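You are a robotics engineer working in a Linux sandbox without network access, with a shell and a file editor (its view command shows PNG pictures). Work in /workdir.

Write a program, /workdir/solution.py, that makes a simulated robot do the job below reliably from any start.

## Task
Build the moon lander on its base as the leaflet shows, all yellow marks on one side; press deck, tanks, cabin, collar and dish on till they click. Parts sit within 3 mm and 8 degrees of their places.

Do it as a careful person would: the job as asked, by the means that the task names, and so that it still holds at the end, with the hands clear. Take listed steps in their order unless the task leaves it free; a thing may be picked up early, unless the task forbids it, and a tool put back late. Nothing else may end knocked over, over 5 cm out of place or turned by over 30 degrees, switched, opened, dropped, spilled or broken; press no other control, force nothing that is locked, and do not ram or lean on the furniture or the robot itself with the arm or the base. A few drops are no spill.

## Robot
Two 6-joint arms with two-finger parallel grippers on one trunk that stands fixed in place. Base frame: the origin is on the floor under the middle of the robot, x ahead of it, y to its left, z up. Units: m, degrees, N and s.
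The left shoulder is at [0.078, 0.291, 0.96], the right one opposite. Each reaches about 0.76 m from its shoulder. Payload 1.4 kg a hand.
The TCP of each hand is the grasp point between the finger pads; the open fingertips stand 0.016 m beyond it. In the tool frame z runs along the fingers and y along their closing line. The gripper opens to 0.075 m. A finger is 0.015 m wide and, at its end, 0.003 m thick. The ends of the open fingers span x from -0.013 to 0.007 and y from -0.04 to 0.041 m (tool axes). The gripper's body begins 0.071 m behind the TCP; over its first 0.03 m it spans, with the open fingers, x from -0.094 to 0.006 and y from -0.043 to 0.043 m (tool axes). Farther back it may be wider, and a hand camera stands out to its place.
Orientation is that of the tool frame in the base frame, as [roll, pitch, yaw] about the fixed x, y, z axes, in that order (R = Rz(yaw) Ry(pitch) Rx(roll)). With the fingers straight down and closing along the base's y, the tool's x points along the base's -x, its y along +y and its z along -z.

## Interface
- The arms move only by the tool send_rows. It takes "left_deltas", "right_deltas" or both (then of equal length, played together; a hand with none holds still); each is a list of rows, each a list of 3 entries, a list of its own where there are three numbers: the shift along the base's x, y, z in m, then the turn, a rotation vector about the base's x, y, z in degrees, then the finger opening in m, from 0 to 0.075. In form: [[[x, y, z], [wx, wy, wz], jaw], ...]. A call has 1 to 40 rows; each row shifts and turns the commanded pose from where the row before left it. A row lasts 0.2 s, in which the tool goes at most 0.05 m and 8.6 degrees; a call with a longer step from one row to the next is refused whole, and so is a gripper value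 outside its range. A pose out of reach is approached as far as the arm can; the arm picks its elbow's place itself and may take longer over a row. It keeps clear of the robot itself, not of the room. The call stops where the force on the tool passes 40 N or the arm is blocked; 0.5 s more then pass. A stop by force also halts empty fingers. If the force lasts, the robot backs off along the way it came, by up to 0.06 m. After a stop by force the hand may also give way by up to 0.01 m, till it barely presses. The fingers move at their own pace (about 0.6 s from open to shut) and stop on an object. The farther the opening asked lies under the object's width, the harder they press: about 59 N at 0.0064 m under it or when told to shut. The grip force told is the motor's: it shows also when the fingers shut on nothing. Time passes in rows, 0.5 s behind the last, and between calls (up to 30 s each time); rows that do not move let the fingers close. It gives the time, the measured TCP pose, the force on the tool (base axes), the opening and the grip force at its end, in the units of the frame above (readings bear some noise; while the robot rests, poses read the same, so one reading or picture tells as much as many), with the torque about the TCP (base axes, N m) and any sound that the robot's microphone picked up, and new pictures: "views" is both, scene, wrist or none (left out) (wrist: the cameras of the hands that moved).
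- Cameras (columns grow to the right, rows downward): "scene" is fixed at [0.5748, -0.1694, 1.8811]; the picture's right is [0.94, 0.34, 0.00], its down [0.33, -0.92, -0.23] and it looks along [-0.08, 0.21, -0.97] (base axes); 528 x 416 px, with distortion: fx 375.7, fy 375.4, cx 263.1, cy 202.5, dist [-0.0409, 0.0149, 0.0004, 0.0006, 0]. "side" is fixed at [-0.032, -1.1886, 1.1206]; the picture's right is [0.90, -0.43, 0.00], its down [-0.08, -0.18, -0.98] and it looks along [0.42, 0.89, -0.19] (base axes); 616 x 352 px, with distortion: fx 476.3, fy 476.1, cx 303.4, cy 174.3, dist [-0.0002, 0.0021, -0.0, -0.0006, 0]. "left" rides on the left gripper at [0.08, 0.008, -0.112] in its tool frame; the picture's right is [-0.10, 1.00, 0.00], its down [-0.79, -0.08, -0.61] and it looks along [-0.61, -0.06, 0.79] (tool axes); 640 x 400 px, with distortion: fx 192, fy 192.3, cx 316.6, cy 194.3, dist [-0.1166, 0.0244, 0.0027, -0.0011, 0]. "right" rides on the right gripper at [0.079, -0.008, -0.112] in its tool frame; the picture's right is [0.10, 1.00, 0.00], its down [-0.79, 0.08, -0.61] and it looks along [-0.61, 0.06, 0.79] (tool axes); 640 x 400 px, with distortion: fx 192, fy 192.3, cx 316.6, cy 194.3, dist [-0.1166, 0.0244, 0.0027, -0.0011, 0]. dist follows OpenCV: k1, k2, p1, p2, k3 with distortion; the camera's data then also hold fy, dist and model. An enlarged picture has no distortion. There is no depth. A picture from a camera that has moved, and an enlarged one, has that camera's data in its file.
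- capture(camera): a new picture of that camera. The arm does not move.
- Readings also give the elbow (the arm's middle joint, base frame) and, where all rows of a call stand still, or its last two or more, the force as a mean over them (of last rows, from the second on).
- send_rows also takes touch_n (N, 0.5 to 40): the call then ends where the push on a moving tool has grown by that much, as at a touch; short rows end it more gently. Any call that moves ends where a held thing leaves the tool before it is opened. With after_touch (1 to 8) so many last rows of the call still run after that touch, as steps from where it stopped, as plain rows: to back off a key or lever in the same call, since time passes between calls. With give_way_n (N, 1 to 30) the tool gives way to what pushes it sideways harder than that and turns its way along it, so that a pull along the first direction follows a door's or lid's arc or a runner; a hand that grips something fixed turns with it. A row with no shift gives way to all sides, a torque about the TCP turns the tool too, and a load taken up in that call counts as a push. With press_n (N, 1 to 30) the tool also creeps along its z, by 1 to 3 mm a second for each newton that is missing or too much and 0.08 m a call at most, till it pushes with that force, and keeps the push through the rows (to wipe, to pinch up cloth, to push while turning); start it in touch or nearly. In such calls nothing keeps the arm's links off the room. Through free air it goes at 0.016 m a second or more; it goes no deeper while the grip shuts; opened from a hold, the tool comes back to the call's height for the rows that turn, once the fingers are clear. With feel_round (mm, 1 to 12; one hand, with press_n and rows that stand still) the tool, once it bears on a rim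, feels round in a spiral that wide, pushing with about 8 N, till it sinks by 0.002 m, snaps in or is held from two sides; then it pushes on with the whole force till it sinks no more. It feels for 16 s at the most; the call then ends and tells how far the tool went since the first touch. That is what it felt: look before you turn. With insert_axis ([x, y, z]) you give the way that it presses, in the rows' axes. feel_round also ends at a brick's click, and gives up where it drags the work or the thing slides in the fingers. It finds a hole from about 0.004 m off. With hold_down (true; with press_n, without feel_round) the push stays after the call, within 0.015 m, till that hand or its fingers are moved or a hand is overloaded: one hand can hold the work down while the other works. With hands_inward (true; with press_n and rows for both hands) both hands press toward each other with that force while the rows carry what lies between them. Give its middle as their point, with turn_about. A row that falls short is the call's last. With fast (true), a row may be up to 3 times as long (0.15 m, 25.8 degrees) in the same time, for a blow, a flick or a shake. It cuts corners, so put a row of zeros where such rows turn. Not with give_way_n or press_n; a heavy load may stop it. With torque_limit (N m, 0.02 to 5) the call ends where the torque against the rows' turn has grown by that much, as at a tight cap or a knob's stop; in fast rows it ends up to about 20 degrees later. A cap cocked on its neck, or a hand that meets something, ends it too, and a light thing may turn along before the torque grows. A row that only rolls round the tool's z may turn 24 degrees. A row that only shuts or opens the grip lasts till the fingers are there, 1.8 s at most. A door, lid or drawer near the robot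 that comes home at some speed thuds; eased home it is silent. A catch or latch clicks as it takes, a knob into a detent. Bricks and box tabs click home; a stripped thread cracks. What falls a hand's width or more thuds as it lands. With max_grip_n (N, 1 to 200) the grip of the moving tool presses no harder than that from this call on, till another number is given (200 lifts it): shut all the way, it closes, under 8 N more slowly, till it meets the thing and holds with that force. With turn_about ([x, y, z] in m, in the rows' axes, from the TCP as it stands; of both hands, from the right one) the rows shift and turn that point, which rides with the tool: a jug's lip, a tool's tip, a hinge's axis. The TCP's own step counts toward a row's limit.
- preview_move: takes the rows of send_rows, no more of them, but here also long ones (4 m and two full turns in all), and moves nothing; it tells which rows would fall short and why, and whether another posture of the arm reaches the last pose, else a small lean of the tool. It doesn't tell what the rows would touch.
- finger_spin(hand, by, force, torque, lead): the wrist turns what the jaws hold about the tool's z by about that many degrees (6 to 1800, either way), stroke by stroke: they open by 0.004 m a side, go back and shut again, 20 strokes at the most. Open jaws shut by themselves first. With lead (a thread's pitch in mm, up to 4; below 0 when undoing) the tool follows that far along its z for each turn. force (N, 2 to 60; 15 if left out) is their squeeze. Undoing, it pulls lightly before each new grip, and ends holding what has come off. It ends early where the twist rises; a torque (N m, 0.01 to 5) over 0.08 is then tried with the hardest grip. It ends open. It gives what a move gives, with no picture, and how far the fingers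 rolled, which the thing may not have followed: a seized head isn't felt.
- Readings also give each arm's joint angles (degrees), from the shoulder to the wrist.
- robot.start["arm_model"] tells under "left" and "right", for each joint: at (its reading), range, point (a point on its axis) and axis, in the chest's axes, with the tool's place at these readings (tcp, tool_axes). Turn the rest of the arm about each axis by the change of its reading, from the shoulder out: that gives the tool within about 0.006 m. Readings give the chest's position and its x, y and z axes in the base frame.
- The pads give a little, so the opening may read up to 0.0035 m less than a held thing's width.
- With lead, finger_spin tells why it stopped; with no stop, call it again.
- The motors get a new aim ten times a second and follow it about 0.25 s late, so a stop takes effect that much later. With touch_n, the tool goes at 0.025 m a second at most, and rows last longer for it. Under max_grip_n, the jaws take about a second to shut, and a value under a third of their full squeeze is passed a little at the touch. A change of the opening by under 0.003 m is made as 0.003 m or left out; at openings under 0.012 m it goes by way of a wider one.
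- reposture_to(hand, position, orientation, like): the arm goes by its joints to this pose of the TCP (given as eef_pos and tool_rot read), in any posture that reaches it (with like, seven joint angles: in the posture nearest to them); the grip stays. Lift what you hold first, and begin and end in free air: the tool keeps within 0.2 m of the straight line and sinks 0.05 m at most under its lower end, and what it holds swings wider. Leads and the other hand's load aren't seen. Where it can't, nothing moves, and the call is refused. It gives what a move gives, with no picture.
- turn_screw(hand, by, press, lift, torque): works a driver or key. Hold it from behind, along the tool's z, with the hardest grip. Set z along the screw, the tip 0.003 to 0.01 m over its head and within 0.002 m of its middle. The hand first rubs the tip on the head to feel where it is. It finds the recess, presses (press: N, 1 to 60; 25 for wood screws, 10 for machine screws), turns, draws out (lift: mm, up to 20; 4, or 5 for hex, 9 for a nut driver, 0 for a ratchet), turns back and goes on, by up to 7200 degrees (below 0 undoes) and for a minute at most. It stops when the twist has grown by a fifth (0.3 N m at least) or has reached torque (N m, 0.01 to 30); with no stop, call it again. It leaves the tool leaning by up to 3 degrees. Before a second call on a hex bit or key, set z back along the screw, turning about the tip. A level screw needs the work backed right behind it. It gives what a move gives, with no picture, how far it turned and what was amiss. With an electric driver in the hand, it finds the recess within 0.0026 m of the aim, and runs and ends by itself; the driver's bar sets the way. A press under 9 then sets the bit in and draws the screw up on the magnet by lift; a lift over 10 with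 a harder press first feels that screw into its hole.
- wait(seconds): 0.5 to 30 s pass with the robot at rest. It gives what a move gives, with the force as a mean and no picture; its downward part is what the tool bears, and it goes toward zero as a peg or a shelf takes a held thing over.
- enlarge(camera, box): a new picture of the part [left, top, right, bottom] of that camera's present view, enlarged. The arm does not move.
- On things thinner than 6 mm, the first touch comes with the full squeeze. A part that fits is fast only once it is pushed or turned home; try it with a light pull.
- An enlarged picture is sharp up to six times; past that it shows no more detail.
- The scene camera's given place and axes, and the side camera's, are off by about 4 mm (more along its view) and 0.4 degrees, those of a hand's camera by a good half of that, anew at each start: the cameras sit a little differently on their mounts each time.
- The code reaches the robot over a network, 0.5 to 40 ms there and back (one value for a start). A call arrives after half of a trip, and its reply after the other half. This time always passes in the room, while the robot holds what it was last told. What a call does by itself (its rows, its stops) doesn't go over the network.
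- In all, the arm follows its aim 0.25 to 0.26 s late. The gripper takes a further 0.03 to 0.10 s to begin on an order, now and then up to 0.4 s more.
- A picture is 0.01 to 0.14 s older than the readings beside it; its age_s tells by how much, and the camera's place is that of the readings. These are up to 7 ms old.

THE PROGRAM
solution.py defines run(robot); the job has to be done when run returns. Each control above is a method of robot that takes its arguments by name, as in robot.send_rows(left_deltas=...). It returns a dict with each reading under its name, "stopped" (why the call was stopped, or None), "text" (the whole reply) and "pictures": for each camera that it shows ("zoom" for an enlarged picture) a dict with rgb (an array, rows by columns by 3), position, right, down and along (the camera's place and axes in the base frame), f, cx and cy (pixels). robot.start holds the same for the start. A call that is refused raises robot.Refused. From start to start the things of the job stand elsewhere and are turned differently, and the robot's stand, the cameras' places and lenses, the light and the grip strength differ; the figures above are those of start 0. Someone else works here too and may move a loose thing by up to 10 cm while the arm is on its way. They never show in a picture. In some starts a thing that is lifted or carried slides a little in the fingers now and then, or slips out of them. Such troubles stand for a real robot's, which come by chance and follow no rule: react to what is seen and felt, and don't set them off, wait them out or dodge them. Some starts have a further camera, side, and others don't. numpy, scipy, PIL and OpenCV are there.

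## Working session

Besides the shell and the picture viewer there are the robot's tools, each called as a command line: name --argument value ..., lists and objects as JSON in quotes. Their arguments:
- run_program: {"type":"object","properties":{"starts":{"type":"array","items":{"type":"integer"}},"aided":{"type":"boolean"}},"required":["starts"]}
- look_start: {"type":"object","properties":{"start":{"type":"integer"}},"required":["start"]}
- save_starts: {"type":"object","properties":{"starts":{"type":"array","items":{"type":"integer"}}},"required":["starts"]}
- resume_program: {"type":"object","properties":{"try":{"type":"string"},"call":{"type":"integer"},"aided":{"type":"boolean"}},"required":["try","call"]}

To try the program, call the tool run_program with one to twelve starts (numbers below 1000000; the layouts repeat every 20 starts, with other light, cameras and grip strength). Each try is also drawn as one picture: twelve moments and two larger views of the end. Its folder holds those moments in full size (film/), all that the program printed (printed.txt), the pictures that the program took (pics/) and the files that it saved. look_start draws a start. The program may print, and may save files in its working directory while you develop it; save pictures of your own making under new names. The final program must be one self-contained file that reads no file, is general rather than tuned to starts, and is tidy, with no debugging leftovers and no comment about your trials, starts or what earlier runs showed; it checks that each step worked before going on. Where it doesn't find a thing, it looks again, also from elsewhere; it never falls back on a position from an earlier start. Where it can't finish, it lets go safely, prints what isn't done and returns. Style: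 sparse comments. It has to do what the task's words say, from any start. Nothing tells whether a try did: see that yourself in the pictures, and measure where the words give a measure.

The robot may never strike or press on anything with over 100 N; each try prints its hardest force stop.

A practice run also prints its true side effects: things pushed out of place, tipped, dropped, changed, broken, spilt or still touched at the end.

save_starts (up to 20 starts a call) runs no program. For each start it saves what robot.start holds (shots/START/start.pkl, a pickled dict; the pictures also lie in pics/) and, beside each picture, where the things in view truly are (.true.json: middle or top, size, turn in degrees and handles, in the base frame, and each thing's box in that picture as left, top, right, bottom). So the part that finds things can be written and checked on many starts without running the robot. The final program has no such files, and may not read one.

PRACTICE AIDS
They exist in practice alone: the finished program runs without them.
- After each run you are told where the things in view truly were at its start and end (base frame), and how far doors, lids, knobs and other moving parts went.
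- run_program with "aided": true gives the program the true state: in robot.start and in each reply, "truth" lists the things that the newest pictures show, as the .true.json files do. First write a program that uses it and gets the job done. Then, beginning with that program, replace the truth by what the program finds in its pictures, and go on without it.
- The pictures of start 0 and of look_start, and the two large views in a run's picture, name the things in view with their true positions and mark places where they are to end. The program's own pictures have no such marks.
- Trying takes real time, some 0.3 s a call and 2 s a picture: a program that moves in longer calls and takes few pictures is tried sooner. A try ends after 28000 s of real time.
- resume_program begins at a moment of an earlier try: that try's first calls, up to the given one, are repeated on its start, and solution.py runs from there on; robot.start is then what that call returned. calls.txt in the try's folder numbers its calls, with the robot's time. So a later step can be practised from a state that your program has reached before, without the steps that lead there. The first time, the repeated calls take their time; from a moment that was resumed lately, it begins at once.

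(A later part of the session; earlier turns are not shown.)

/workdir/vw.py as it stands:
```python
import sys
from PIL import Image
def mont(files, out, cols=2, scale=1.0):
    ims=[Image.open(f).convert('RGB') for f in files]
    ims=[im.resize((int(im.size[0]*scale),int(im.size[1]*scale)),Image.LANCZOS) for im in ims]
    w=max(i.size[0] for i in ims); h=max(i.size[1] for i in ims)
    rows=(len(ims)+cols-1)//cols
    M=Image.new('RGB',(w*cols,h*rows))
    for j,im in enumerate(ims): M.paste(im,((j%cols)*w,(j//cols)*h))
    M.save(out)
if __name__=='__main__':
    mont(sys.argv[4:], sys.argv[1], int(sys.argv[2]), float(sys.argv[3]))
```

run_program --starts '[0]' --aided true

```text
start 0: the program ran to its end; ended at 38 s after 51 calls; force stops 0; side effects: none; picture: runs/003_start0/film.png
truly, at the start (base frame, m): engine bell middle [0.404, 0.196, 0.766], turned -93.0 degrees; landing leg middle [0.406, -0.183, 0.758], turned 109.0 degrees; landing leg middle [0.596, -0.08, 0.758], turned 4.0 degrees; landing leg middle [0.573, -0.314, 0.754], turned 19.0 degrees; landing leg middle [0.573, -0.2, 0.758], turned -42.0 degrees; solar wing middle [0.502, -0.077, 0.756], turned -11.0 degrees; solar wing middle [0.391, 0.036, 0.756], turned -84.0 degrees; moon rover middle [0.508, -0.267, 0.758], turned -28.0 degrees; descent deck middle [0.62, 0.285, 0.774], turned -4.0 degrees; orange lander tank middle [0.702, 0.469, 0.753], turned -83.0 degrees; orange lander tank middle [0.393, 0.283, 0.763], turned 44.0 degrees; white lander tank middle [0.408, 0.472, 0.763], turned 117.0 degrees; white lander tank middle [0.409, 0.375, 0.763], turned 52.0 degrees; crew cabin middle [0.541, 0.458, 0.772], turned -169.0 degrees; docking collar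 middle [0.444, -0.288, 0.759], turned 121.0 degrees; dish antenna middle [0.503, -0.203, 0.761], turned 28.0 degrees
truly, at the end (base frame, m): engine bell middle [0.404, 0.196, 0.766], turned -93.0 degrees; landing leg middle [0.406, -0.183, 0.758], turned 109.0 degrees; landing leg middle [0.596, -0.08, 0.758], turned 4.0 degrees; landing leg middle [0.573, -0.314, 0.754], turned 19.0 degrees; landing leg middle [0.573, -0.2, 0.758], turned -42.0 degrees; solar wing middle [0.502, -0.077, 0.756], turned -11.0 degrees; solar wing middle [0.391, 0.036, 0.756], turned -84.0 degrees; moon rover middle [0.508, -0.267, 0.758], turned -28.0 degrees; descent deck middle [0.62, 0.285, 0.774], turned -4.0 degrees; orange lander tank middle [0.702, 0.469, 0.753], turned -83.0 degrees; orange lander tank middle [0.393, 0.283, 0.763], turned 44.0 degrees; white lander tank middle [0.408, 0.472, 0.763], turned 117.0 degrees; white lander tank middle [0.409, 0.375, 0.763], turned 52.0 degrees; crew cabin middle [0.541, 0.458, 0.772], turned -169.0 degrees; docking collar middle [0.444, -0.288, 0.759], turned 121.0 degrees; dish antenna middle [0.503, -0.203, 0.761], turned 28.0 degrees
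6.6] [2.3, -0.8, 1.5]
[ 0.4512 -0.2094  0.9879] [178.7, 3.8, 176.6] [0.4, -0.1, 0.1]
[ 0.4511 -0.209   0.9879] [178.7, 3.8, 176.6] [0.5, -0.4, 0.3]
[ 0.4509 -0.2073  0.9878] [178.7, 3.8, 176.6] [2.3, 0.2, 0.7]
[ 0.4508 -0.2073  0.9879] [178.7, 3.8, 176.6] [2.1, -0.4, 1.2]
[ 0.4506 -0.2071  0.9879] [178.7, 3.8, 176.5] [2.2, 0.1, -0.4]
[ 0.4504 -0.2071  0.9879] [178.7, 3.7, 176.5] [0.0, -0.6, -1.4]
[ 0.4501 -0.2072  0.9881] [178.7, 3.7, 176.5] [0.2, -0.3, 0.3]
[ 0.4501 -0.2072  0.9881] [178.7, 3.7, 176.5] [-0.2, -0.8, -0.6]
[ 0.45   -0.2072  0.9881] [178.7, 3.7, 176.5] [-1.4, -0.4, -1.3]
[ 0.4501 -0.2072  0.9881] [178.7, 3.7, 176.5] [-0.2, -0.5, -0.3]
[ 0.4502 -0.2072  0.9881] [178.7, 3.7, 176.5] [1.3, -0.3, -0.8]
[ 0.4504 -0.2072  0.9881] [178.7, 3.8, 176.5] [1.1, 0.6, 0.3]
[ 0.4506 -0.2071  0.988 ] [178.7, 3.8, 176.5] [2.5, 0.1, 1.3]
[ 0.4484 -0.2076  0.985 ] [178.9, 3.1, 176.5] [3.4, 1.1, 1.0]
[ 0.4473 -0.2078  0.9832] [179.0, 2.7, 176.6] [4.4, 0.2, 2.0]
[ 0.4454 -0.2084  0.9808] [179.2, 2.1, 176.6] [4.1, 0.3, 0.8]
[ 0.4454 -0.2084  0.9808] [179.2, 2.1, 176.6] [4.3, 0.6, 2.4]
[ 0.4454 -0.2084  0.9808] [179.2, 2.1, 176.6] [4.2, 1.2, 2.3]
t 20.786500215530396
dict_keys(['stopped', 'text', 'time_s', 'left_eef_pos', 'left_tool_rot', 'left_contact_force', 'left_mean force', 'left_torque', 'left_grip_width', 'left_finger_force', 'left_joint angles', 'left_elbow', 'right_eef_pos', 'right_tool_rot', 'right_contact_force', 'right_mean force', 'right_torque', 'right_grip_width', 'right_finger_force', 'right_joint angles', 'right_elbow', "right joints allow a turn about the tool's z of", 'chest position', 'chest axes', 'truth', 'pictures'])
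time_s: 38.2
left_eef_pos: [0.3508, 0.3508, 0.9998]
left_tool_rot: [-180.0, 0.2, 179.0]
left_contact_force: [-2.8, -0.2, -1.7]
left_mean force: [-2.95, -0.49, -1.37]
left_torque: [0.03, -0.03, 0.01]
left_grip_width: 0.0751
left_finger_force: 0.0
left_joint angles: [-8.5, 14.7, 0.0, 83.4, 81.7, 90.0, -9.5]
left_elbow: [0.1461, 0.313, 1.2149]
right_eef_pos: [0.4454, -0.2084, 0.9808]
right_tool_rot: [179.2, 2.1, 176.6]
right_contact_force: [4.2, 1.2, 2.3]
right_mean force: [4.2, 0.47, 1.73]
right_torque: [0.05, 0.04, 0.04]
right_grip_width: 0.0751
right_finger_force: 0.0
right_joint angles: [11.6, 38.1, 0.0, 53.2, 86.5, 89.8, 15.1]
right_elbow: [0.239, -0.2627, 1.168]
right joints allow a turn about the tool's z of: [100.0, -140.0]
chest position: [0.0002, 0.0, 0.9601]
chest axes: [[1.0, 0.0, 0.0], [0.0, 1.0, 0.0], [0.0, 0.0, 1.0]]
```

```bash
cd /workdir; R=$(ls -d runs/*|tail -1); cat $R/printed.txt; python3 vw.py v/a.png 2 1.3 $R/a0.png $R/a1.png $R/s1.png $R/s2.png
```

```text
/workdir/runs/003_start0 2 ['Refused', 'start']
go left [0.35 0.35 1.  ] err mm [-2.6 -1.4  1.2] deg [ 0.6034 -0.2932  1.3016] F [-3.0, -0.5, -2.3] t 2.0
go left [0.35 0.35 1.  ] err mm [ 0.7  1.1 -0.3] deg [ 0.0994 -0.1006 -0.6999] F [-3.8, -1.5, -2.2] t 2.7
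go left [0.35 0.35 1.  ] err mm [ 0.8  0.8 -0.3] deg [-0.0017 -0.2    -1.    ] F [-3.4, -0.9, -2.1] t 3.5
time_s: 3.5
left_eef_pos: [0.3508, 0.3508, 0.9997]
left_tool_rot: [-180.0, 0.2, 179.0]
left_contact_force: [-3.4, -0.9, -2.1]
left_torque: [0.0, 0.01, 0.0]
left_grip_width: 0.0751
left_finger_force: 0.1
left_joint angles: [-8.5, 14.7, 0.0, 83.4, 81.7, 90.0, -9.5]
left_elbow: [0.1461, 0.313, 1.2149]
right_eef_pos: [0.2863, -0.421, 0.9985]
right_tool_rot: [-179.9, -1.2, 179.5]
right_contact_force: [-0.5, 0.0, -0.2]
right_torque: [0.0, 0.0, -0.03]
right_grip_width: 0.0751
right_finger_force: 0.1
right_joint angles: [-23.8, 6.3, 0.0, 93.9, 80.9, 90.6, -23.3]
right_elbow: [0.105, -0.32, 1.2221]
left joints allow a turn about the tool's z of: [110.0, -130.0]
chest position: [0.0002, 0.0, 0.9601]
chest axes: [[1.0, 0.0, 0.0], [0.0, 1.0, 0.0], [0.0, 0.0, 1.0]]
go right [ 0.45 -0.2   1.  ] err mm [-38.6 -52.4  -0.5] deg [ 0.3077 -1.0979  0.8029] F [-4.9, -1.0, -3.3] t 5.6
go right [ 0.45 -0.2   1.  ] err mm [-36.8 -48.8  -0.6] deg [ 0.3007 -0.7997  0.1021] F [-5.0, -0.5, -2.6] t 6.4
go right [ 0.45 -0.2   1.  ] err mm [-32.1 -41.8  -2.7] deg [ 0.3    -0.9     0.0024] F [-5.1, -1.4, -3.0] t 7.1
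go right [ 0.64 -0.05  1.02] err mm [-217.9 -188.6  -22.8] deg [ 0.3988 -1.4003 -0.0951] F [-3.1, -1.6, -1.1] t 7.9
go right [ 0.64 -0.05  1.02] err mm [-215.  -185.9  -23.7] deg [ 0.5   -1.6    0.007] F [-5.7, -0.8, -2.4] t 8.6
t 6.006105184555054
t 0.6233298778533936
go right [ 0.68 -0.02  0.98] err mm [-247.6 -209.9   14.4] deg [ 0.6107  7.7989 -0.1359] F [-4.7, -1.7, -1.3] t 9.6
go right [ 0.68 -0.02  0.98] err mm [-242.1 -203.2   12.2] deg [0.6898 7.3005 0.1773] F [-4.7, -2.0, -2.2] t 10.3
go right [ 0.55 -0.1   1.  ] err mm [-108.5 -120.9   -8. ] deg [ 0.8998 -3.0999  0.0243] F [-5.7, -1.9, -3.3] t 11.4
go right [ 0.55 -0.1   1.  ] err mm [-108.5 -117.1   -8.6] deg [-0.8508 -3.263  58.4083] F [-5.9, -1.3, -1.6] t 12.1
go right [ 0.55 -0.1   1.  ] err mm [-105.4 -114.7   -9.9] deg [-0.8259 -3.5297 56.8136] F [-4.8, -1.5, -2.3] t 12.9
[ 0.4468 -0.214   0.9909] [178.8, 3.6, 176.3] [-6.0, -1.5, -2.3]
[ 0.4476 -0.2137  0.9896] [178.8, 3.5, 176.3] [-5.2, -1.4, -2.9]
[ 0.4501 -0.2134  0.9899] [178.7, 3.8, 176.3] [-4.5, -0.7, -3.4]
[ 0.4505 -0.2135  0.9893] [178.7, 3.9, 176.4] [-5.1, -0.5, -2.9]
[ 0.4506 -0.2135  0.9892] [178.7, 3.9, 176.4] [-5.9, -2.8, -3.5]
[ 0.4527 -0.2129  0.9885] [178.7, 4.0, 176.4] [-4.4, -0.5, -2.2]
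[ 0.453  -0.2129  0.9887] [178.7, 4.1, 176.4] [-2.1, -1.5, -1.9]
[ 0.4532 -0.2129  0.9888] [178.7, 4.1, 176.4] [-0.9, 0.3, 0.4]
[ 0.4532 -0.2129  0.9889] [178.6, 4.2, 176.4] [2.0, 0.7, 2.3]
[ 0.4532 -0.2129  0.9889] [178.6, 4.2, 176.4] [2.4, 0.3, 0.7]
[ 0.4531 -0.2129  0.9889] [178.6, 4.1, 176.4] [2.7, 0.8, 1.4]
[ 0.4528 -0.2127  0.9888] [178.7, 4.1, 176.4] [2.3, -0.4, -0.7]
[ 0.4519 -0.2125  0.9877] [178.7, 3.8, 176.4] [3.1, 0.6, 1.3]
[ 0.4517 -0.2111  0.988 ] [178.7, 3.8, 176.6] [2.1, -0.4, 0.6]
[ 0.4517 -0.2108  0.988 ] [178.7, 3.8, 176.6] [2.3, -0.8, 1.5]
[ 0.4512 -0.2094  0.9879] [178.7, 3.8, 176.6] [0.4, -0.1, 0.1]
[ 0.4511 -0.209   0.9879] [178.7, 3.8, 176.6] [0.5, -0.4, 0.3]
[ 0.4509 -0.2073  0.9878] [178.7, 3.8, 176.6] [2.3, 0.2, 0.7]
[ 0.4508 -0.2073  0.9879] [178.7, 3.8, 176.6] [2.1, -0.4, 1.2]
[ 0.4506 -0.2071  0.9879] [178.7, 3.8, 176.5] [2.2, 0.1, -0.4]
[ 0.4504 -0.2071  0.9879] [178.7, 3.7, 176.5] [0.0, -0.6, -1.4]
[ 0.4501 -0.2072  0.9881] [178.7, 3.7, 176.5] [0.2, -0.3, 0.3]
[ 0.4501 -0.2072  0.9881] [178.7, 3.7, 176.5] [-0.2, -0.8, -0.6]
[ 0.45   -0.2072  0.9881] [178.7, 3.7, 176.5] [-1.4, -0.4, -1.3]
[ 0.4501 -0.2072  0.9881] [178.7, 3.7, 176.5] [-0.2, -0.5, -0.3]
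[ 0.4502 -0.2072  0.9881] [178.7, 3.7, 176.5] [1.3, -0.3, -0.8]
[ 0.4504 -0.2072  0.9881] [178.7, 3.8, 176.5] [1.1, 0.6, 0.3]
[ 0.4506 -0.2071  0.988 ] [178.7, 3.8, 176.5] [2.5, 0.1, 1.3]
[ 0.4484 -0.2076  0.985 ] [178.9, 3.1, 176.5] [3.4, 1.1, 1.0]
[ 0.4473 -0.2078  0.9832] [179.0, 2.7, 176.6] [4.4, 0.2, 2.0]
[ 0.4454 -0.2084  0.9808] [179.2, 2.1, 176.6] [4.1, 0.3, 0.8]
[ 0.4454 -0.2084  0.9808] [179.2, 2.1, 176.6] [4.3, 0.6, 2.4]
[ 0.4454 -0.2084  0.9808] [179.2, 2.1, 176.6] [4.2, 1.2, 2.3]
t 20.786500215530396
dict_keys(['stopped', 'text', 'time_s', 'left_eef_pos', 'left_tool_rot', 'left_contact_force', 'left_mean force', 'left_torque', 'left_grip_width', 'left_finger_force', 'left_joint angles', 'left_elbow', 'right_eef_pos', 'right_tool_rot', 'right_contact_force', 'right_mean force', 'right_torque', 'right_grip_width', 'right_finger_force', 'right_joint angles', 'right_elbow', "right joints allow a turn about the tool's z of", 'chest position', 'chest axes', 'truth', 'pictures'])
time_s: 38.2
left_eef_pos: [0.3508, 0.3508, 0.9998]
left_tool_rot: [-180.0, 0.2, 179.0]
left_contact_force: [-2.8, -0.2, -1.7]
left_mean force: [-2.95, -0.49, -1.37]
left_torque: [0.03, -0.03, 0.01]
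left_grip_width: 0.0751
left_finger_force: 0.0
left_joint angles: [-8.5, 14.7, 0.0, 83.4, 81.7, 90.0, -9.5]
left_elbow: [0.1461, 0.313, 1.2149]
right_eef_pos: [0.4454, -0.2084, 0.9808]
right_tool_rot: [179.2, 2.1, 176.6]
right_contact_force: [4.2, 1.2, 2.3]
right_mean force: [4.2, 0.47, 1.73]
right_torque: [0.05, 0.04, 0.04]
right_grip_width: 0.0751
right_finger_force: 0.0
right_joint angles: [11.6, 38.1, 0.0, 53.2, 86.5, 89.8, 15.1]
right_elbow: [0.239, -0.2627, 1.168]
right joints allow a turn about the tool's z of: [100.0, -140.0]
chest position: [0.0002, 0.0, 0.9601]
chest axes: [[1.0, 0.0, 0.0], [0.0, 1.0, 0.0], [0.0, 0.0, 1.0]]
```

View /workdir/v/a.png

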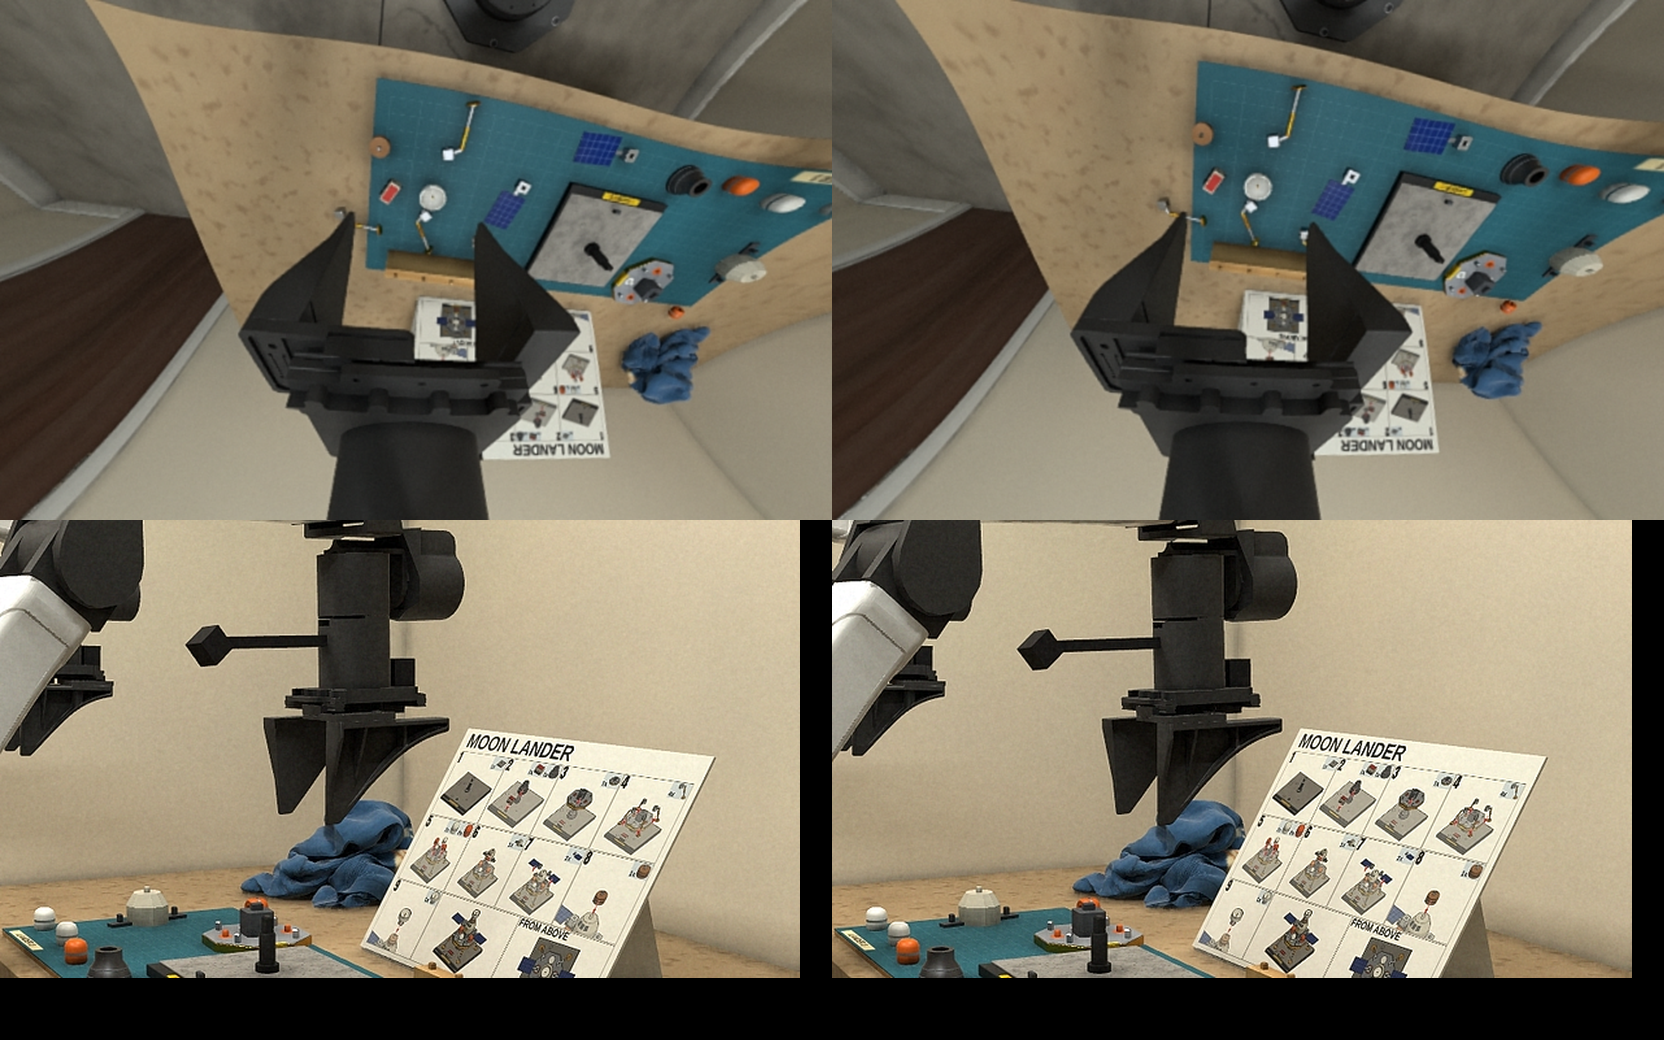

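```bash
cd /workdir; cat > k0.py <<'E'
import pickle,numpy as np
from scipy.spatial.transform import Rotation as Rot
np.set_printoptions(precision=4,suppress=True,linewidth=200)
for s in [0,1,5,12]:
  st=pickle.load(open(f'shots/{s}/start.pkl','rb'))
  for h in ['left','right']:
    m=st['arm_model'][h]
    P=np.array(m['point']);A=np.array(m['axis']);at=np.array(m['at'])
    q=np.array([0,0,0,90,0,90,0.])
    R=np.eye(3);t=np.zeros(3);out=[]
    for i in range(7):
        out.append((R@P[i]+t,R@A[i]))
        if i==2: continue
        Ri=Rot.from_rotvec(A[i]/np.linalg.norm(A[i])*np.radians(q[i]-at[i])).as_matrix()
        t=R@(P[i]-Ri@P[i])+t;R=R@Ri
    if s==0:
        for o in out: print(o)
    print(s,h,R@m['tcp']+t,(R@np.array(m['tool_axes']).T).ravel(), np.array(m['tcp'])+st['chest position']-st[h+'_eef_pos'])
    p=st['pictures'][h]; Rt=Rot.from_euler('xyz',st[h+'_tool_rot'],degrees=True).as_matrix()
    print('    cam',Rt.T@(p['position']-st[h+'_eef_pos']),Rt.T@p['right'],Rt.T@p['along'],p['cx'],p['cy'],p['fy'])
E
python3 k0.py
```

```text
(array([ 0.06  ,  0.3   , -0.0409]), array([ 0.,  0., -1.]))
(array([ 0.08,  0.3 , -0.  ]), array([-0.0001,  1.0001,  0.    ]))
(array([ 0.08,  0.3 , -0.  ]), array([0., 0., 0.]))
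(array([0.08 , 0.3  , 0.264]), array([-0.0001,  1.0001, -0.    ]))
(array([0.325 , 0.3   , 0.3239]), array([-0.0001,  1.0001, -0.    ]))
(array([0.399 , 0.3   , 0.3634]), array([ 0.0002, -0.    ,  1.    ]))
(array([0.4342, 0.3   , 0.3239]), array([-1.    , -0.0001,  0.0001]))
0 left [0.5653 0.3    0.2799] [-0.0001 -0.0001  1.     -0.0001  1.      0.0001 -1.     -0.0001 -0.0001] [ 0.0003 -0.0003  0.0001]
    cam [ 0.0793  0.0081 -0.1116] [-0.1003  0.9949  0.0016] [-0.6086 -0.0625  0.7911] 316.6 194.3 192.3
(array([ 0.06  , -0.3   , -0.0409]), array([0., 0., 1.]))
(array([ 0.08, -0.3 ,  0.  ]), array([-0.,  1.,  0.]))
(array([ 0.08, -0.3 ,  0.  ]), array([0., 0., 0.]))
(array([ 0.0801, -0.3   ,  0.264 ]), array([-0.,  1., -0.]))
(array([ 0.325 , -0.3   ,  0.3239]), array([-0.,  1., -0.]))
(array([ 0.399 , -0.3   ,  0.3634]), array([-0.    ,  0.0001, -1.    ]))
(array([ 0.4342, -0.3   ,  0.3239]), array([ 1.,  0., -0.]))
0 right [ 0.5652 -0.3     0.2799] [-0.0001 -0.      1.     -0.0001  1.      0.     -1.     -0.     -0.    ] [0.     0.0002 0.0001]
    cam [ 0.0788 -0.0081 -0.1128] [0.0951 0.9955 0.0008] [-0.6081  0.0574  0.7917] 316.6 194.3 192.3
1 left [0.5652 0.3    0.28  ] [-0.      0.      1.      0.0001  1.     -0.0001 -1.      0.0001 -0.    ] [0.     0.0001 0.0001]
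    cam [ 0.0791  0.008  -0.1117] [-0.0972  0.9953  0.0016] [-0.6087 -0.0606  0.7911] 316.6 194.3 192.3
1 right [ 0.5652 -0.3     0.2801] [ 0.     -0.0001  1.      0.0001  1.     -0.     -1.      0.0001  0.    ] [0.0002 0.0002 0.0002]
    cam [ 0.079  -0.0083 -0.1127] [0.0986 0.9951 0.001 ] [-0.6096  0.0597  0.7904] 316.6 194.3 192.3
5 left [0.5653 0.3    0.28  ] [-0.0001 -0.      1.     -0.      1.     -0.     -1.     -0.0001 -0.0001] [0.0002 0.0001 0.0002]
    cam [ 0.0791  0.008  -0.1114] [-0.0954  0.9955 -0.0007] [-0.6082 -0.0577  0.7916] 316.6 194.3 192.3
5 right [ 0.5653 -0.2999  0.28  ] [ 0.0001 -0.0001  1.      0.0001  1.      0.0001 -1.      0.      0.0001] [-0.0001  0.      0.0002]
    cam [ 0.0791 -0.0084 -0.1126] [ 0.0988  0.9951 -0.0014] [-0.6075  0.0614  0.7919] 316.6 194.3 192.3
12 left [0.5653 0.3    0.28  ] [-0.     -0.0001  1.     -0.0001  1.      0.0001 -1.     -0.     -0.    ] [-0.0001 -0.0001  0.0002]
    cam [ 0.079   0.008  -0.1118] [-0.0982  0.9951  0.0001] [-0.6091 -0.0601  0.7907] 316.6 194.3 192.3
12 right [ 0.5653 -0.3001  0.28  ] [-0.0001  0.0002  1.      0.0001  1.     -0.0002 -1.      0.0001 -0.    ] [ 0.0001 -0.0001  0.0003]
    cam [ 0.0789 -0.0084 -0.1127] [ 0.0955  0.9954 -0.    ] [-0.6107  0.0586  0.7897] 316.6 194.3 192.3
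```

```bash
cd /workdir; cat > lib1.py <<'E'
import numpy as np, cv2, time, pickle, os
from PIL import Image
from scipy.spatial.transform import Rotation as Rot
np.set_printoptions(precision=4,suppress=True,linewidth=200)
def rpy(a): return Rot.from_euler('xyz',a,degrees=True).as_matrix()
def rv(v): return Rot.from_rotvec(np.radians(v)).as_matrix()
def logR(R): return np.degrees(Rot.from_matrix(R).as_rotvec())
DOWN=np.diag([-1.,1,-1])
def ori(yaw=0,pitch=0,roll=0):
    return rv([0,0,yaw])@rv([0,-pitch,0])@rv([roll,0,0])@DOWN
def T_(R,p):
    T=np.eye(4);T[:3,:3]=R;T[:3,3]=p;return T
R0=np.array([[0,0,1.],[0,1,0],[-1,0,0]])
LO=np.array([-148,-88,2,-88,2,-118.]);HI=np.array([173,118,175,88,178,118.])
SG={'left':-1,'right':1}
def fk(h,q):
    s=SG[h];Rz=rv([0,0,s*q[0]]);a=q[1];b=a+q[2]-90;t=b+q[3]
    R=Rz@rv([0,t,0])@rv([0,0,-s*(q[4]-90)])@rv([s*q[5],0,0])@R0
    W=np.array([0.06,-s*0.3,0.9601])+Rz@(np.array([.02,0,0])+rv([0,a,0])@[0,0,.264]+rv([0,b,0])@[.245,0,.06]+rv([0,t,0])@[.074,0,0])
    return T_(R,W+R@[.044,0,.1662])
def ik(h,T):
    s=SG[h];R=T[:3,:3];W=T[:3,3]-R@[.044,0,.1662]-[0.06,-s*0.3,0.9601]
    ph=np.degrees(np.arctan2(W[1],W[0]));M=rv([0,0,-ph])@R@R0.T
    be=np.degrees(np.arcsin(np.clip(M[1,0],-1,1)));t=np.arctan2(-M[2,0],M[0,0]);ga=np.degrees(np.arctan2(-M[1,2],M[1,1]))
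    x=np.hypot(W[0],W[1])-.02-.074*np.cos(t);z=W[2]+.074*np.sin(t)
    l1=.264;l2=np.hypot(.245,.06);d=np.hypot(x,z);c=(d*d+l1*l1-l2*l2)/(2*d*l1)
    if abs(c)>=1: return None
    a=np.pi/2-np.arctan2(z,x)-np.arccos(c)
    b=np.arctan2(.06,.245)-np.arctan2(z-l1*np.cos(a),x-l1*np.sin(a))
    a,b,t=np.degrees([a,b,t])
    return np.array([s*ph,a,b-a+90,t-b,90-s*be,s*ga])
def margin(q): return -99 if q is None else min((q-LO).min(),(HI-q).min(),q[2]-22)
class X:
    def __init__(s,robot):
        s.r=robot; s.last=robot.start; s.jaw={'left':0.075,'right':0.075}; s.log=[]
        s.cmd={h:s.pose(h) for h in SG}
    def pose(s,h): return T_(rpy(s.last[h+'_tool_rot']),s.last[h+'_eef_pos'])
    def q(s,h): return np.delete(np.array(s.last[h+'_joint angles']),2)
    def follow(s,h,Ts,jaw=None,hold=0,**k):
        if jaw is not None: s.jaw[h]=jaw
        rows=[];c=s.cmd[h]
        for T in Ts:
            rows.append([(T[:3,3]-c[:3,3]).tolist(),logR(T[:3,:3]@c[:3,:3].T).tolist(),s.jaw[h]]);c=T
        rows+=[[[0,0,0],[0,0,0],s.jaw[h]]]*hold
        s.cmd[h]=c
        for i in range(0,len(rows),40):
            s.last=s.r.send_rows(**{h+'_deltas':rows[i:i+40]},**k)
            if s.last['stopped']: print('STOP',s.last['stopped']);break
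        s.log.append(dict(h=h,cmd=c,read={k:v for k,v in s.last.items() if k not in('pictures','truth')}))
        return s.last
    def goq(s,h,q,**k):
        q0=ik(h,s.cmd[h]);n=1
        while True:
            Ts=[fk(h,q0+(q-q0)*i/n) for i in range(n+1)]
            if all(np.linalg.norm(a[:3,3]-b[:3,3])<.035 and np.linalg.norm(logR(a[:3,:3]@b[:3,:3].T))<8 for a,b in zip(Ts,Ts[1:])): break
            n+=1
        return s.follow(h,Ts[1:],**k)
    def line(s,h,T,step=0.03,**k):
        c=s.cmd[h];dp=T[:3,3]-c[:3,3];dr=logR(T[:3,:3]@c[:3,:3].T)
        n=int(max(1,np.ceil(np.linalg.norm(dp)/step),np.ceil(np.linalg.norm(dr)/7)))
        return s.follow(h,[T_(rv(dr*i/n)@c[:3,:3],c[:3,3]+dp*i/n) for i in range(1,n+1)],**k)
    def keep(s,p,name,extra=None):
        Image.fromarray(p['rgb']).save(name+'.png')
        d={k:v for k,v in p.items() if k!='rgb'}
        d['read']={k:v for k,v in s.last.items() if k not in('pictures','text')}
        d['cmd']=dict(s.cmd)
        if extra: d.update(extra)
        pickle.dump(d,open(name+'.pkl','wb'))
    def cap(s,cam,name):
        r=s.r.capture(camera=cam); p=r['pictures'][cam]; s.keep(p,name); return p
    def zoom(s,cam,box,name):
        r=s.r.enlarge(camera=cam,box=[int(round(b)) for b in box]); p=r['pictures']['zoom']; s.keep(p,name); return p
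    def zoomat(s,cam,p,P,k,name):
        u=proj(p,P)[0];H,W=p['rgb'].shape[:2];w,hh=W/k/2,H/k/2
        u=np.clip(u,[w,hh],[W-w,H-hh])
        return s.zoom(cam,[u[0]-w,u[1]-hh,u[0]+w,u[1]+hh],name)
def proj(p,X):
    R=np.array([p['right'],p['down'],p['along']]); c=(np.atleast_2d(X)-p['position'])@R.T
    x,y=c[:,0]/c[:,2],c[:,1]/c[:,2]
    if 'dist' in p:
        k1,k2,p1,p2,k3=p['dist']; r2=x*x+y*y; g=1+k1*r2+k2*r2*r2+k3*r2**3
        x,y=x*g+2*p1*x*y+p2*(r2+2*x*x),y*g+p1*(r2+2*y*y)+2*p2*x*y
    return np.stack([p['f']*x+p['cx'],p.get('fy',p['f'])*y+p['cy']],1)
def load(name):
    d=pickle.load(open(name+'.pkl','rb'));d['rgb']=np.array(Image.open(name+'.png').convert('RGB'));return d
E
cat > e2.py <<'E'
import sys; sys.path.insert(0,'/workdir')
from lib1 import *
def view(x,h,P,yaw,name,k=5,zmin=0.85,pits=(0,10,20,30,40),loc=(0.035,0,0.05)):
    for pit in pits:
        R=ori(yaw,pit); 
        for extra in np.arange(0,0.15,0.01):
            l=np.array(loc)+extra*np.array([-0.27,0,0.96])
            p=np.array(P)-R@l
            cam=p+R@[0.08,0,-0.112]
            if p[2]>zmin and cam[2]>zmin+0.01: break
        q=ik(h,T_(R,p))
        if margin(q)>3: break
    else:
        print('no view',name);return
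    x.goq(h,q)
    w=x.cap(h,name+'_w'); x.zoomat(h,w,P,k,name)
    print(name,pit,ik(h,x.cmd[h]),ik(h,x.pose(h))-ik(h,x.cmd[h]))
def run(robot):
    x=X(robot)
    x.goq('left',np.array([-40,0,90,80,90,0.]))
    x.goq('right',np.array([-40,0,90,80,90,0.]))
    sc=x.cap('scene','sc')
    i=0
    for P in [(0.55,0.09),(0.62,0.28),(0.54,0.45),(0.42,0.25),(0.42,0.42),(0.42,0.0),(0.55,-0.1),(0.44,-0.22),(0.6,-0.25)]:
        x.zoomat('scene',sc,[*P,0.76],5.5,f'sc{i}');i+=1
    sd=x.cap('side','sd')
    for P in [(0.55,0.09),(0.62,0.28),(0.54,0.45),(0.42,0.25),(0.45,-0.05),(0.46,-0.25),(0.62,-0.22)]:
        x.zoomat('side',sd,[*P,0.77],6,f'sd{i}');i+=1
    for j,(n,P) in enumerate([('leg',(0.406,-0.183,0.758)),('collar',(0.444,-0.288,0.759)),('rover',(0.508,-0.267,0.758)),('dish',(0.503,-0.203,0.761)),('wing',(0.502,-0.077,0.756))]):
        for m,(yaw,pits) in enumerate([(-50,(0,15,30)),(10,(25,)),(80,(15,25,0))]):
            view(x,'right',P,yaw,f'{n}{m}',k=4 if n in('leg','wing') else 6,zmin=0.83 if m!=1 else 0.8,pits=pits)
    view(x,'right',(0.66,-0.2,0.79),10,'rack',k=2.5,zmin=0.84,pits=(20,30,40))
    x.goq('right',ik('right',T_(ori(20,50),[0.6,-0.1,0.98])))
    x.goq('right',ik('right',T_(ori(20,65),[0.69,-0.05,0.93])))
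    w=x.cap('right','leaf_w')
    for m,b in enumerate([(200,60,420,200),(300,60,520,200),(200,130,420,270),(300,130,520,270)]): x.zoom('right',b,f'leaf{m}')
    x.goq('right',ik('right',T_(ori(20,50),[0.6,-0.1,0.98])))
    x.goq('right',np.array([-40,0,90,80,90,0.]))
    for j,(n,P,k) in enumerate([('bell',(0.404,0.196,0.766),5),('tank',(0.393,0.283,0.763),6),('cabin',(0.541,0.458,0.772),3.5),('deck',(0.62,0.285,0.774),3),('post',(0.555,0.09,0.79),4),('peg',(0.475,0.09,0.765),6)]):
        for m,(yaw,pits) in enumerate([(-70,(0,15,30,40)),(-10,(25,35,45)),(50,(15,25,35,0))]):
            view(x,'left',P,yaw,f'{n}{m}',k=k,zmin=0.85 if m!=1 else 0.83,pits=pits)
    view(x,'left',(0.702,0.469,0.753),0,'ltank',k=6,zmin=0.83,pits=(30,40,50))
    pickle.dump(x.log,open('log.pkl','wb'))
E
cp e2.py solution.py; python3 -c "
from lib1 import *
st=pickle.load(open('shots/3/start.pkl','rb'))
for h in SG:
    q=np.delete(st[h+'_joint angles'],2);print(fk(h,q)[:3,3],st[h+'_eef_pos'],ik(h,T_(rpy(st[h+'_tool_rot']),st[h+'_eef_pos'])),q)
print(ik('right',T_(ori(20,50),[0.6,-0.1,0.98])),ik('right',T_(ori(20,65),[0.69,-0.05,0.93])),fk('left',np.array([-40,0,90,80,90,0.])))
"
```

```text
[0.2755 0.4435 0.9648] [0.2757, 0.4433, 0.9648] [-28.8409   6.2103 101.6858  72.903   90.2037 -28.338 ] [-28.9   6.2 101.7  72.9  90.2 -28.4]
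[ 0.2475 -0.4779  0.9662] [0.2474, -0.4781, 0.9663] [-37.394    4.8527 102.8011  72.766   90.4402 -36.8929] [-37.3   4.9 102.8  72.8  90.5 -36.9]
[20.3903 34.1262 72.0285 23.8459 90.2989  0.2509] [22.0422 53.0612 61.5186  0.4342 91.8508  0.8634] [[-0.7544 -0.6428  0.133   0.2618]
 [-0.633   0.766   0.1116  0.4693]
 [-0.1736  0.     -0.9848  1.0399]
 [ 0.      0.      0.      1.    ]]
```

run_program --starts '[0]' --aided true

```text
start 0: the program ran to its end; ended at 129 s after 134 calls; force stops 0; side effects: none; picture: runs/004_start0/film.png
truly, at the start (base frame, m): engine bell middle [0.404, 0.196, 0.766], turned -93.0 degrees; landing leg middle [0.406, -0.183, 0.758], turned 109.0 degrees; landing leg middle [0.596, -0.08, 0.758], turned 4.0 degrees; landing leg middle [0.573, -0.314, 0.754], turned 19.0 degrees; landing leg middle [0.573, -0.2, 0.758], turned -42.0 degrees; solar wing middle [0.502, -0.077, 0.756], turned -11.0 degrees; solar wing middle [0.391, 0.036, 0.756], turned -84.0 degrees; moon rover middle [0.508, -0.267, 0.758], turned -28.0 degrees; descent deck middle [0.62, 0.285, 0.774], turned -4.0 degrees; orange lander tank middle [0.702, 0.469, 0.753], turned -83.0 degrees; orange lander tank middle [0.393, 0.283, 0.763], turned 44.0 degrees; white lander tank middle [0.408, 0.472, 0.763], turned 117.0 degrees; white lander tank middle [0.409, 0.375, 0.763], turned 52.0 degrees; crew cabin middle [0.541, 0.458, 0.772], turned -169.0 degrees; docking collar middle [0.444, -0.288, 0.759], turned 121.0 degrees; dish antenna middle [0.503, -0.203, 0.761], turned 28.0 degrees
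truly, at the end (base frame, m): engine bell middle [0.404, 0.196, 0.766], turned -93.0 degrees; landing leg middle [0.406, -0.183, 0.758], turned 109.0 degrees; landing leg middle [0.596, -0.08, 0.758], turned 4.0 degrees; landing leg middle [0.573, -0.314, 0.754], turned 19.0 degrees; landing leg middle [0.573, -0.2, 0.758], turned -42.0 degrees; solar wing middle [0.502, -0.077, 0.756], turned -11.0 degrees; solar wing middle [0.391, 0.036, 0.756], turned -84.0 degrees; moon rover middle [0.508, -0.267, 0.758], turned -28.0 degrees; descent deck middle [0.62, 0.285, 0.774], turned -4.0 degrees; orange lander tank middle [0.702, 0.469, 0.753], turned -83.0 degrees; orange lander tank middle [0.393, 0.283, 0.763], turned 44.0 degrees; white lander tank middle [0.408, 0.472, 0.763], turned 117.0 degrees; white lander tank middle [0.409, 0.375, 0.763], turned 52.0 degrees; crew cabin middle [0.541, 0.458, 0.772], turned -169.0 degrees; docking collar middle [0.444, -0.288, 0.759], turned 121.0 degrees; dish antenna middle [0.503, -0.203, 0.761], turned 28.0 degrees
45]
wing1 25 [27.4586 46.1707 78.4892 31.3593 97.2843 15.9096] [-0.454   2.1451 -1.3971  2.7691 -0.8566  2.3203]
wing2 15 [ 27.703   56.0721  54.9764  59.6452  78.1836 -51.3318] [-0.4591 -1.5414  1.6144 -1.9091  1.0277  2.7205]
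rack 40 [ 9.3827 54.5482 60.6774 24.776  89.6032 -0.4729] [ 0.3091  0.4372 -0.1419  1.4133 -0.8537 -2.1234]
bell0 0 [ 24.5887  33.7085  89.7729  56.5186  90.     -45.4113] [ 0.0084 -0.8547  0.7032  0.9969 -0.1591  1.6103]
bell1 25 [ 17.3579  16.4231 121.9489  16.809   93.1026   6.6751] [ 0.3464  1.4096 -0.7991  2.3174 -0.8062 -2.2178]
bell2 15 [ 16.8242  22.3753 105.0032  46.6018 103.7646  66.097 ] [ 0.4477 -1.1593  1.1393 -2.0181 -0.9717 -2.7406]
tank0 0 [ 12.8202  26.1416 102.3423  51.5162  90.     -57.1798] [ 0.5631 -1.1538  1.1272 -0.83    0.8639  2.9546]
tank1 25 [  2.319   11.9222 128.7076  14.5673  86.7619  -6.9688] [ 0.3295  1.2785 -0.6965  2.1345  0.6412 -2.3403]
tank2 15 [  2.9251  16.7815 113.6517  40.3908 101.9172  51.9653] [-0.1064 -1.0645  1.2168 -1.9938 -1.2752 -2.9761]
cabin0 0 [-10.2513  66.7943  30.8502  82.3555  90.     -80.2513] [ 0.5068 -1.3564  0.9748 -1.3598  0.9099  3.0847]
cabin1 25 [-19.2788  48.4152  70.3838  39.0677  78.0718 -26.9376] [ 0.2382  2.2478 -1.3724  2.6265  1.0027 -2.4054]
cabin2 15 [-18.4846  57.2024  47.4574  62.4731  97.7755  30.6373] [-0.2206 -1.5189  1.0825 -1.7052 -1.1928 -2.7111]
deck0 40 [ -8.8766  70.7071  25.5411  74.5564  50.8973 -75.6049] [-0.34   -0.2068 -1.7474  0.0946  1.6632  2.4265]
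deck1 25 [ 1.2259 64.102  40.7652 50.3902 86.3038 -7.9631] [-0.2472  2.2425 -1.3101  1.7357 -1.8431 -2.7977]
deck2 35 [  8.7637  55.2136  54.4183  50.4119 119.3687  53.4843] [-0.3081  1.9539 -0.6623  0.5601 -2.1695 -3.0215]
post0 30 [ 19.7352  54.551   55.3674  49.8242  67.3871 -46.1737] [-0.0831  1.8348 -0.6438 -0.1541  1.6894  2.357 ]
post1 25 [23.4798 55.207  54.0174 46.3831 95.6536 12.2569] [-0.3007  1.4938  0.0983  1.0093 -1.8784 -2.9047]
post2 35 [ 29.2073  66.7026  32.2205  73.607  124.2934  76.8997] [-0.3164 -1.6932  1.7024 -2.384  -1.88   -3.04  ]
peg0 15 [ 26.8389  44.0089  70.9012  54.0307  79.8023 -42.1713] [ 0.3533  1.9568 -0.6864  0.9046  1.4434  2.9254]
peg1 25 [27.8318 37.034  90.4101 28.6192 97.4358 16.2534] [-0.2064  1.7518 -0.5266  1.6394 -1.2649 -2.9027]
peg2 15 [ 26.8428  46.4874  66.2664  63.7559 104.5974  76.3956] [ 0.2769 -1.5817  1.741  -1.8847 -0.9678 -1.7905]
ltank 40 [-17.4137  68.9903  37.2086  35.1188  78.9091 -13.5101] [ 0.1659 -1.3038  0.8346  1.7828  1.4612  2.5426]
```

```bash
cd /workdir; R=$(ls -d runs/*|tail -1); cat $R/printed.txt; python3 vw.py v/a.png 2 1.3 $R/leaf_w.png $R/leaf[0-3].png $R/rack.png
```

```text
leg0 0 [ 9.0954 33.6419 94.1908 52.1673 90.     59.0954] [-0.2455 -1.1836 -0.2615  1.0793 -0.3552 -1.9439]
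leg1 25 [ 19.1777  20.7971 120.1193  14.3652  93.865    8.3305] [-0.5022  1.3078 -0.8252  2.314  -0.7518  2.3076]
leg2 15 [ 20.0633  26.4942 105.3142  40.5465  77.0559 -59.0681] [-0.4311 -1.2046  1.4584 -1.9168  1.059   2.7426]
collar0 0 [-5.6254 40.931  81.693  57.376  90.     44.3746] [ 0.2988 -1.2724  1.6293 -1.3069 -0.76   -2.497 ]
collar1 25 [  1.3462  24.0716 114.9473  16.2314  86.3542  -7.8536] [-0.4403  1.5923 -0.7254  2.1545  0.7539  2.3792]
collar2 15 [  3.2657  30.5089  98.6685  47.3042  75.4093 -76.2837] [-0.3651 -1.4059  1.6901 -2.0083  0.8936  2.8682]
rover0 0 [-2.4725 57.6314 51.6887 70.6799 90.     47.5275] [ 0.472  -1.433   1.3993 -1.3786 -0.5707 -2.7283]
rover1 25 [ 3.9469 36.1841 95.6532 23.2852 87.4458 -5.4896] [-0.4366  1.6426 -0.4873  2.1959  0.5185  2.6153]
rover2 15 [  5.4627  44.315   75.7361  55.8627  75.555  -74.0193] [-0.3482 -1.475   1.5863 -2.0922  1.0576  2.9386]
dish0 0 [ 4.7358 57.1898 54.0313 68.7789 90.     54.7358] [ 0.1124 -1.7731  2.0009 -1.305  -0.5653 -1.8844]
dish1 25 [12.4578 36.6788 94.0576 24.2838 91.0384  2.2278] [-0.3936  1.7424 -0.7839  2.2752 -0.663   2.4768]
dish2 15 [ 13.5284  44.8543  74.1318  54.9084  76.2727 -65.736 ] [-0.4619 -1.1929  1.1577 -1.6948  0.9488  2.7512]
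wing0 0 [19.0843 67.61   32.8917 79.4983 90.     69.0843] [-0.5125 -0.9895  0.3852 -0.6539 -0.6221 -1.3045]
wing1 25 [27.4586 46.1707 78.4892 31.3593 97.2843 15.9096] [-0.454   2.1451 -1.3971  2.7691 -0.8566  2.3203]
wing2 15 [ 27.703   56.0721  54.9764  59.6452  78.1836 -51.3318] [-0.4591 -1.5414  1.6144 -1.9091  1.0277  2.7205]
rack 40 [ 9.3827 54.5482 60.6774 24.776  89.6032 -0.4729] [ 0.3091  0.4372 -0.1419  1.4133 -0.8537 -2.1234]
bell0 0 [ 24.5887  33.7085  89.7729  56.5186  90.     -45.4113] [ 0.0084 -0.8547  0.7032  0.9969 -0.1591  1.6103]
bell1 25 [ 17.3579  16.4231 121.9489  16.809   93.1026   6.6751] [ 0.3464  1.4096 -0.7991  2.3174 -0.8062 -2.2178]
bell2 15 [ 16.8242  22.3753 105.0032  46.6018 103.7646  66.097 ] [ 0.4477 -1.1593  1.1393 -2.0181 -0.9717 -2.7406]
tank0 0 [ 12.8202  26.1416 102.3423  51.5162  90.     -57.1798] [ 0.5631 -1.1538  1.1272 -0.83    0.8639  2.9546]
tank1 25 [  2.319   11.9222 128.7076  14.5673  86.7619  -6.9688] [ 0.3295  1.2785 -0.6965  2.1345  0.6412 -2.3403]
tank2 15 [  2.9251  16.7815 113.6517  40.3908 101.9172  51.9653] [-0.1064 -1.0645  1.2168 -1.9938 -1.2752 -2.9761]
cabin0 0 [-10.2513  66.7943  30.8502  82.3555  90.     -80.2513] [ 0.5068 -1.3564  0.9748 -1.3598  0.9099  3.0847]
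cabin1 25 [-19.2788  48.4152  70.3838  39.0677  78.0718 -26.9376] [ 0.2382  2.2478 -1.3724  2.6265  1.0027 -2.4054]
cabin2 15 [-18.4846  57.2024  47.4574  62.4731  97.7755  30.6373] [-0.2206 -1.5189  1.0825 -1.7052 -1.1928 -2.7111]
deck0 40 [ -8.8766  70.7071  25.5411  74.5564  50.8973 -75.6049] [-0.34   -0.2068 -1.7474  0.0946  1.6632  2.4265]
deck1 25 [ 1.2259 64.102  40.7652 50.3902 86.3038 -7.9631] [-0.2472  2.2425 -1.3101  1.7357 -1.8431 -2.7977]
deck2 35 [  8.7637  55.2136  54.4183  50.4119 119.3687  53.4843] [-0.3081  1.9539 -0.6623  0.5601 -2.1695 -3.0215]
post0 30 [ 19.7352  54.551   55.3674  49.8242  67.3871 -46.1737] [-0.0831  1.8348 -0.6438 -0.1541  1.6894  2.357 ]
post1 25 [23.4798 55.207  54.0174 46.3831 95.6536 12.2569] [-0.3007  1.4938  0.0983  1.0093 -1.8784 -2.9047]
post2 35 [ 29.2073  66.7026  32.2205  73.607  124.2934  76.8997] [-0.3164 -1.6932  1.7024 -2.384  -1.88   -3.04  ]
peg0 15 [ 26.8389  44.0089  70.9012  54.0307  79.8023 -42.1713] [ 0.3533  1.9568 -0.6864  0.9046  1.4434  2.9254]
peg1 25 [27.8318 37.034  90.4101 28.6192 97.4358 16.2534] [-0.2064  1.7518 -0.5266  1.6394 -1.2649 -2.9027]
peg2 15 [ 26.8428  46.4874  66.2664  63.7559 104.5974  76.3956] [ 0.2769 -1.5817  1.741  -1.8847 -0.9678 -1.7905]
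ltank 40 [-17.4137  68.9903  37.2086  35.1188  78.9091 -13.5101] [ 0.1659 -1.3038  0.8346  1.7828  1.4612  2.5426]
```

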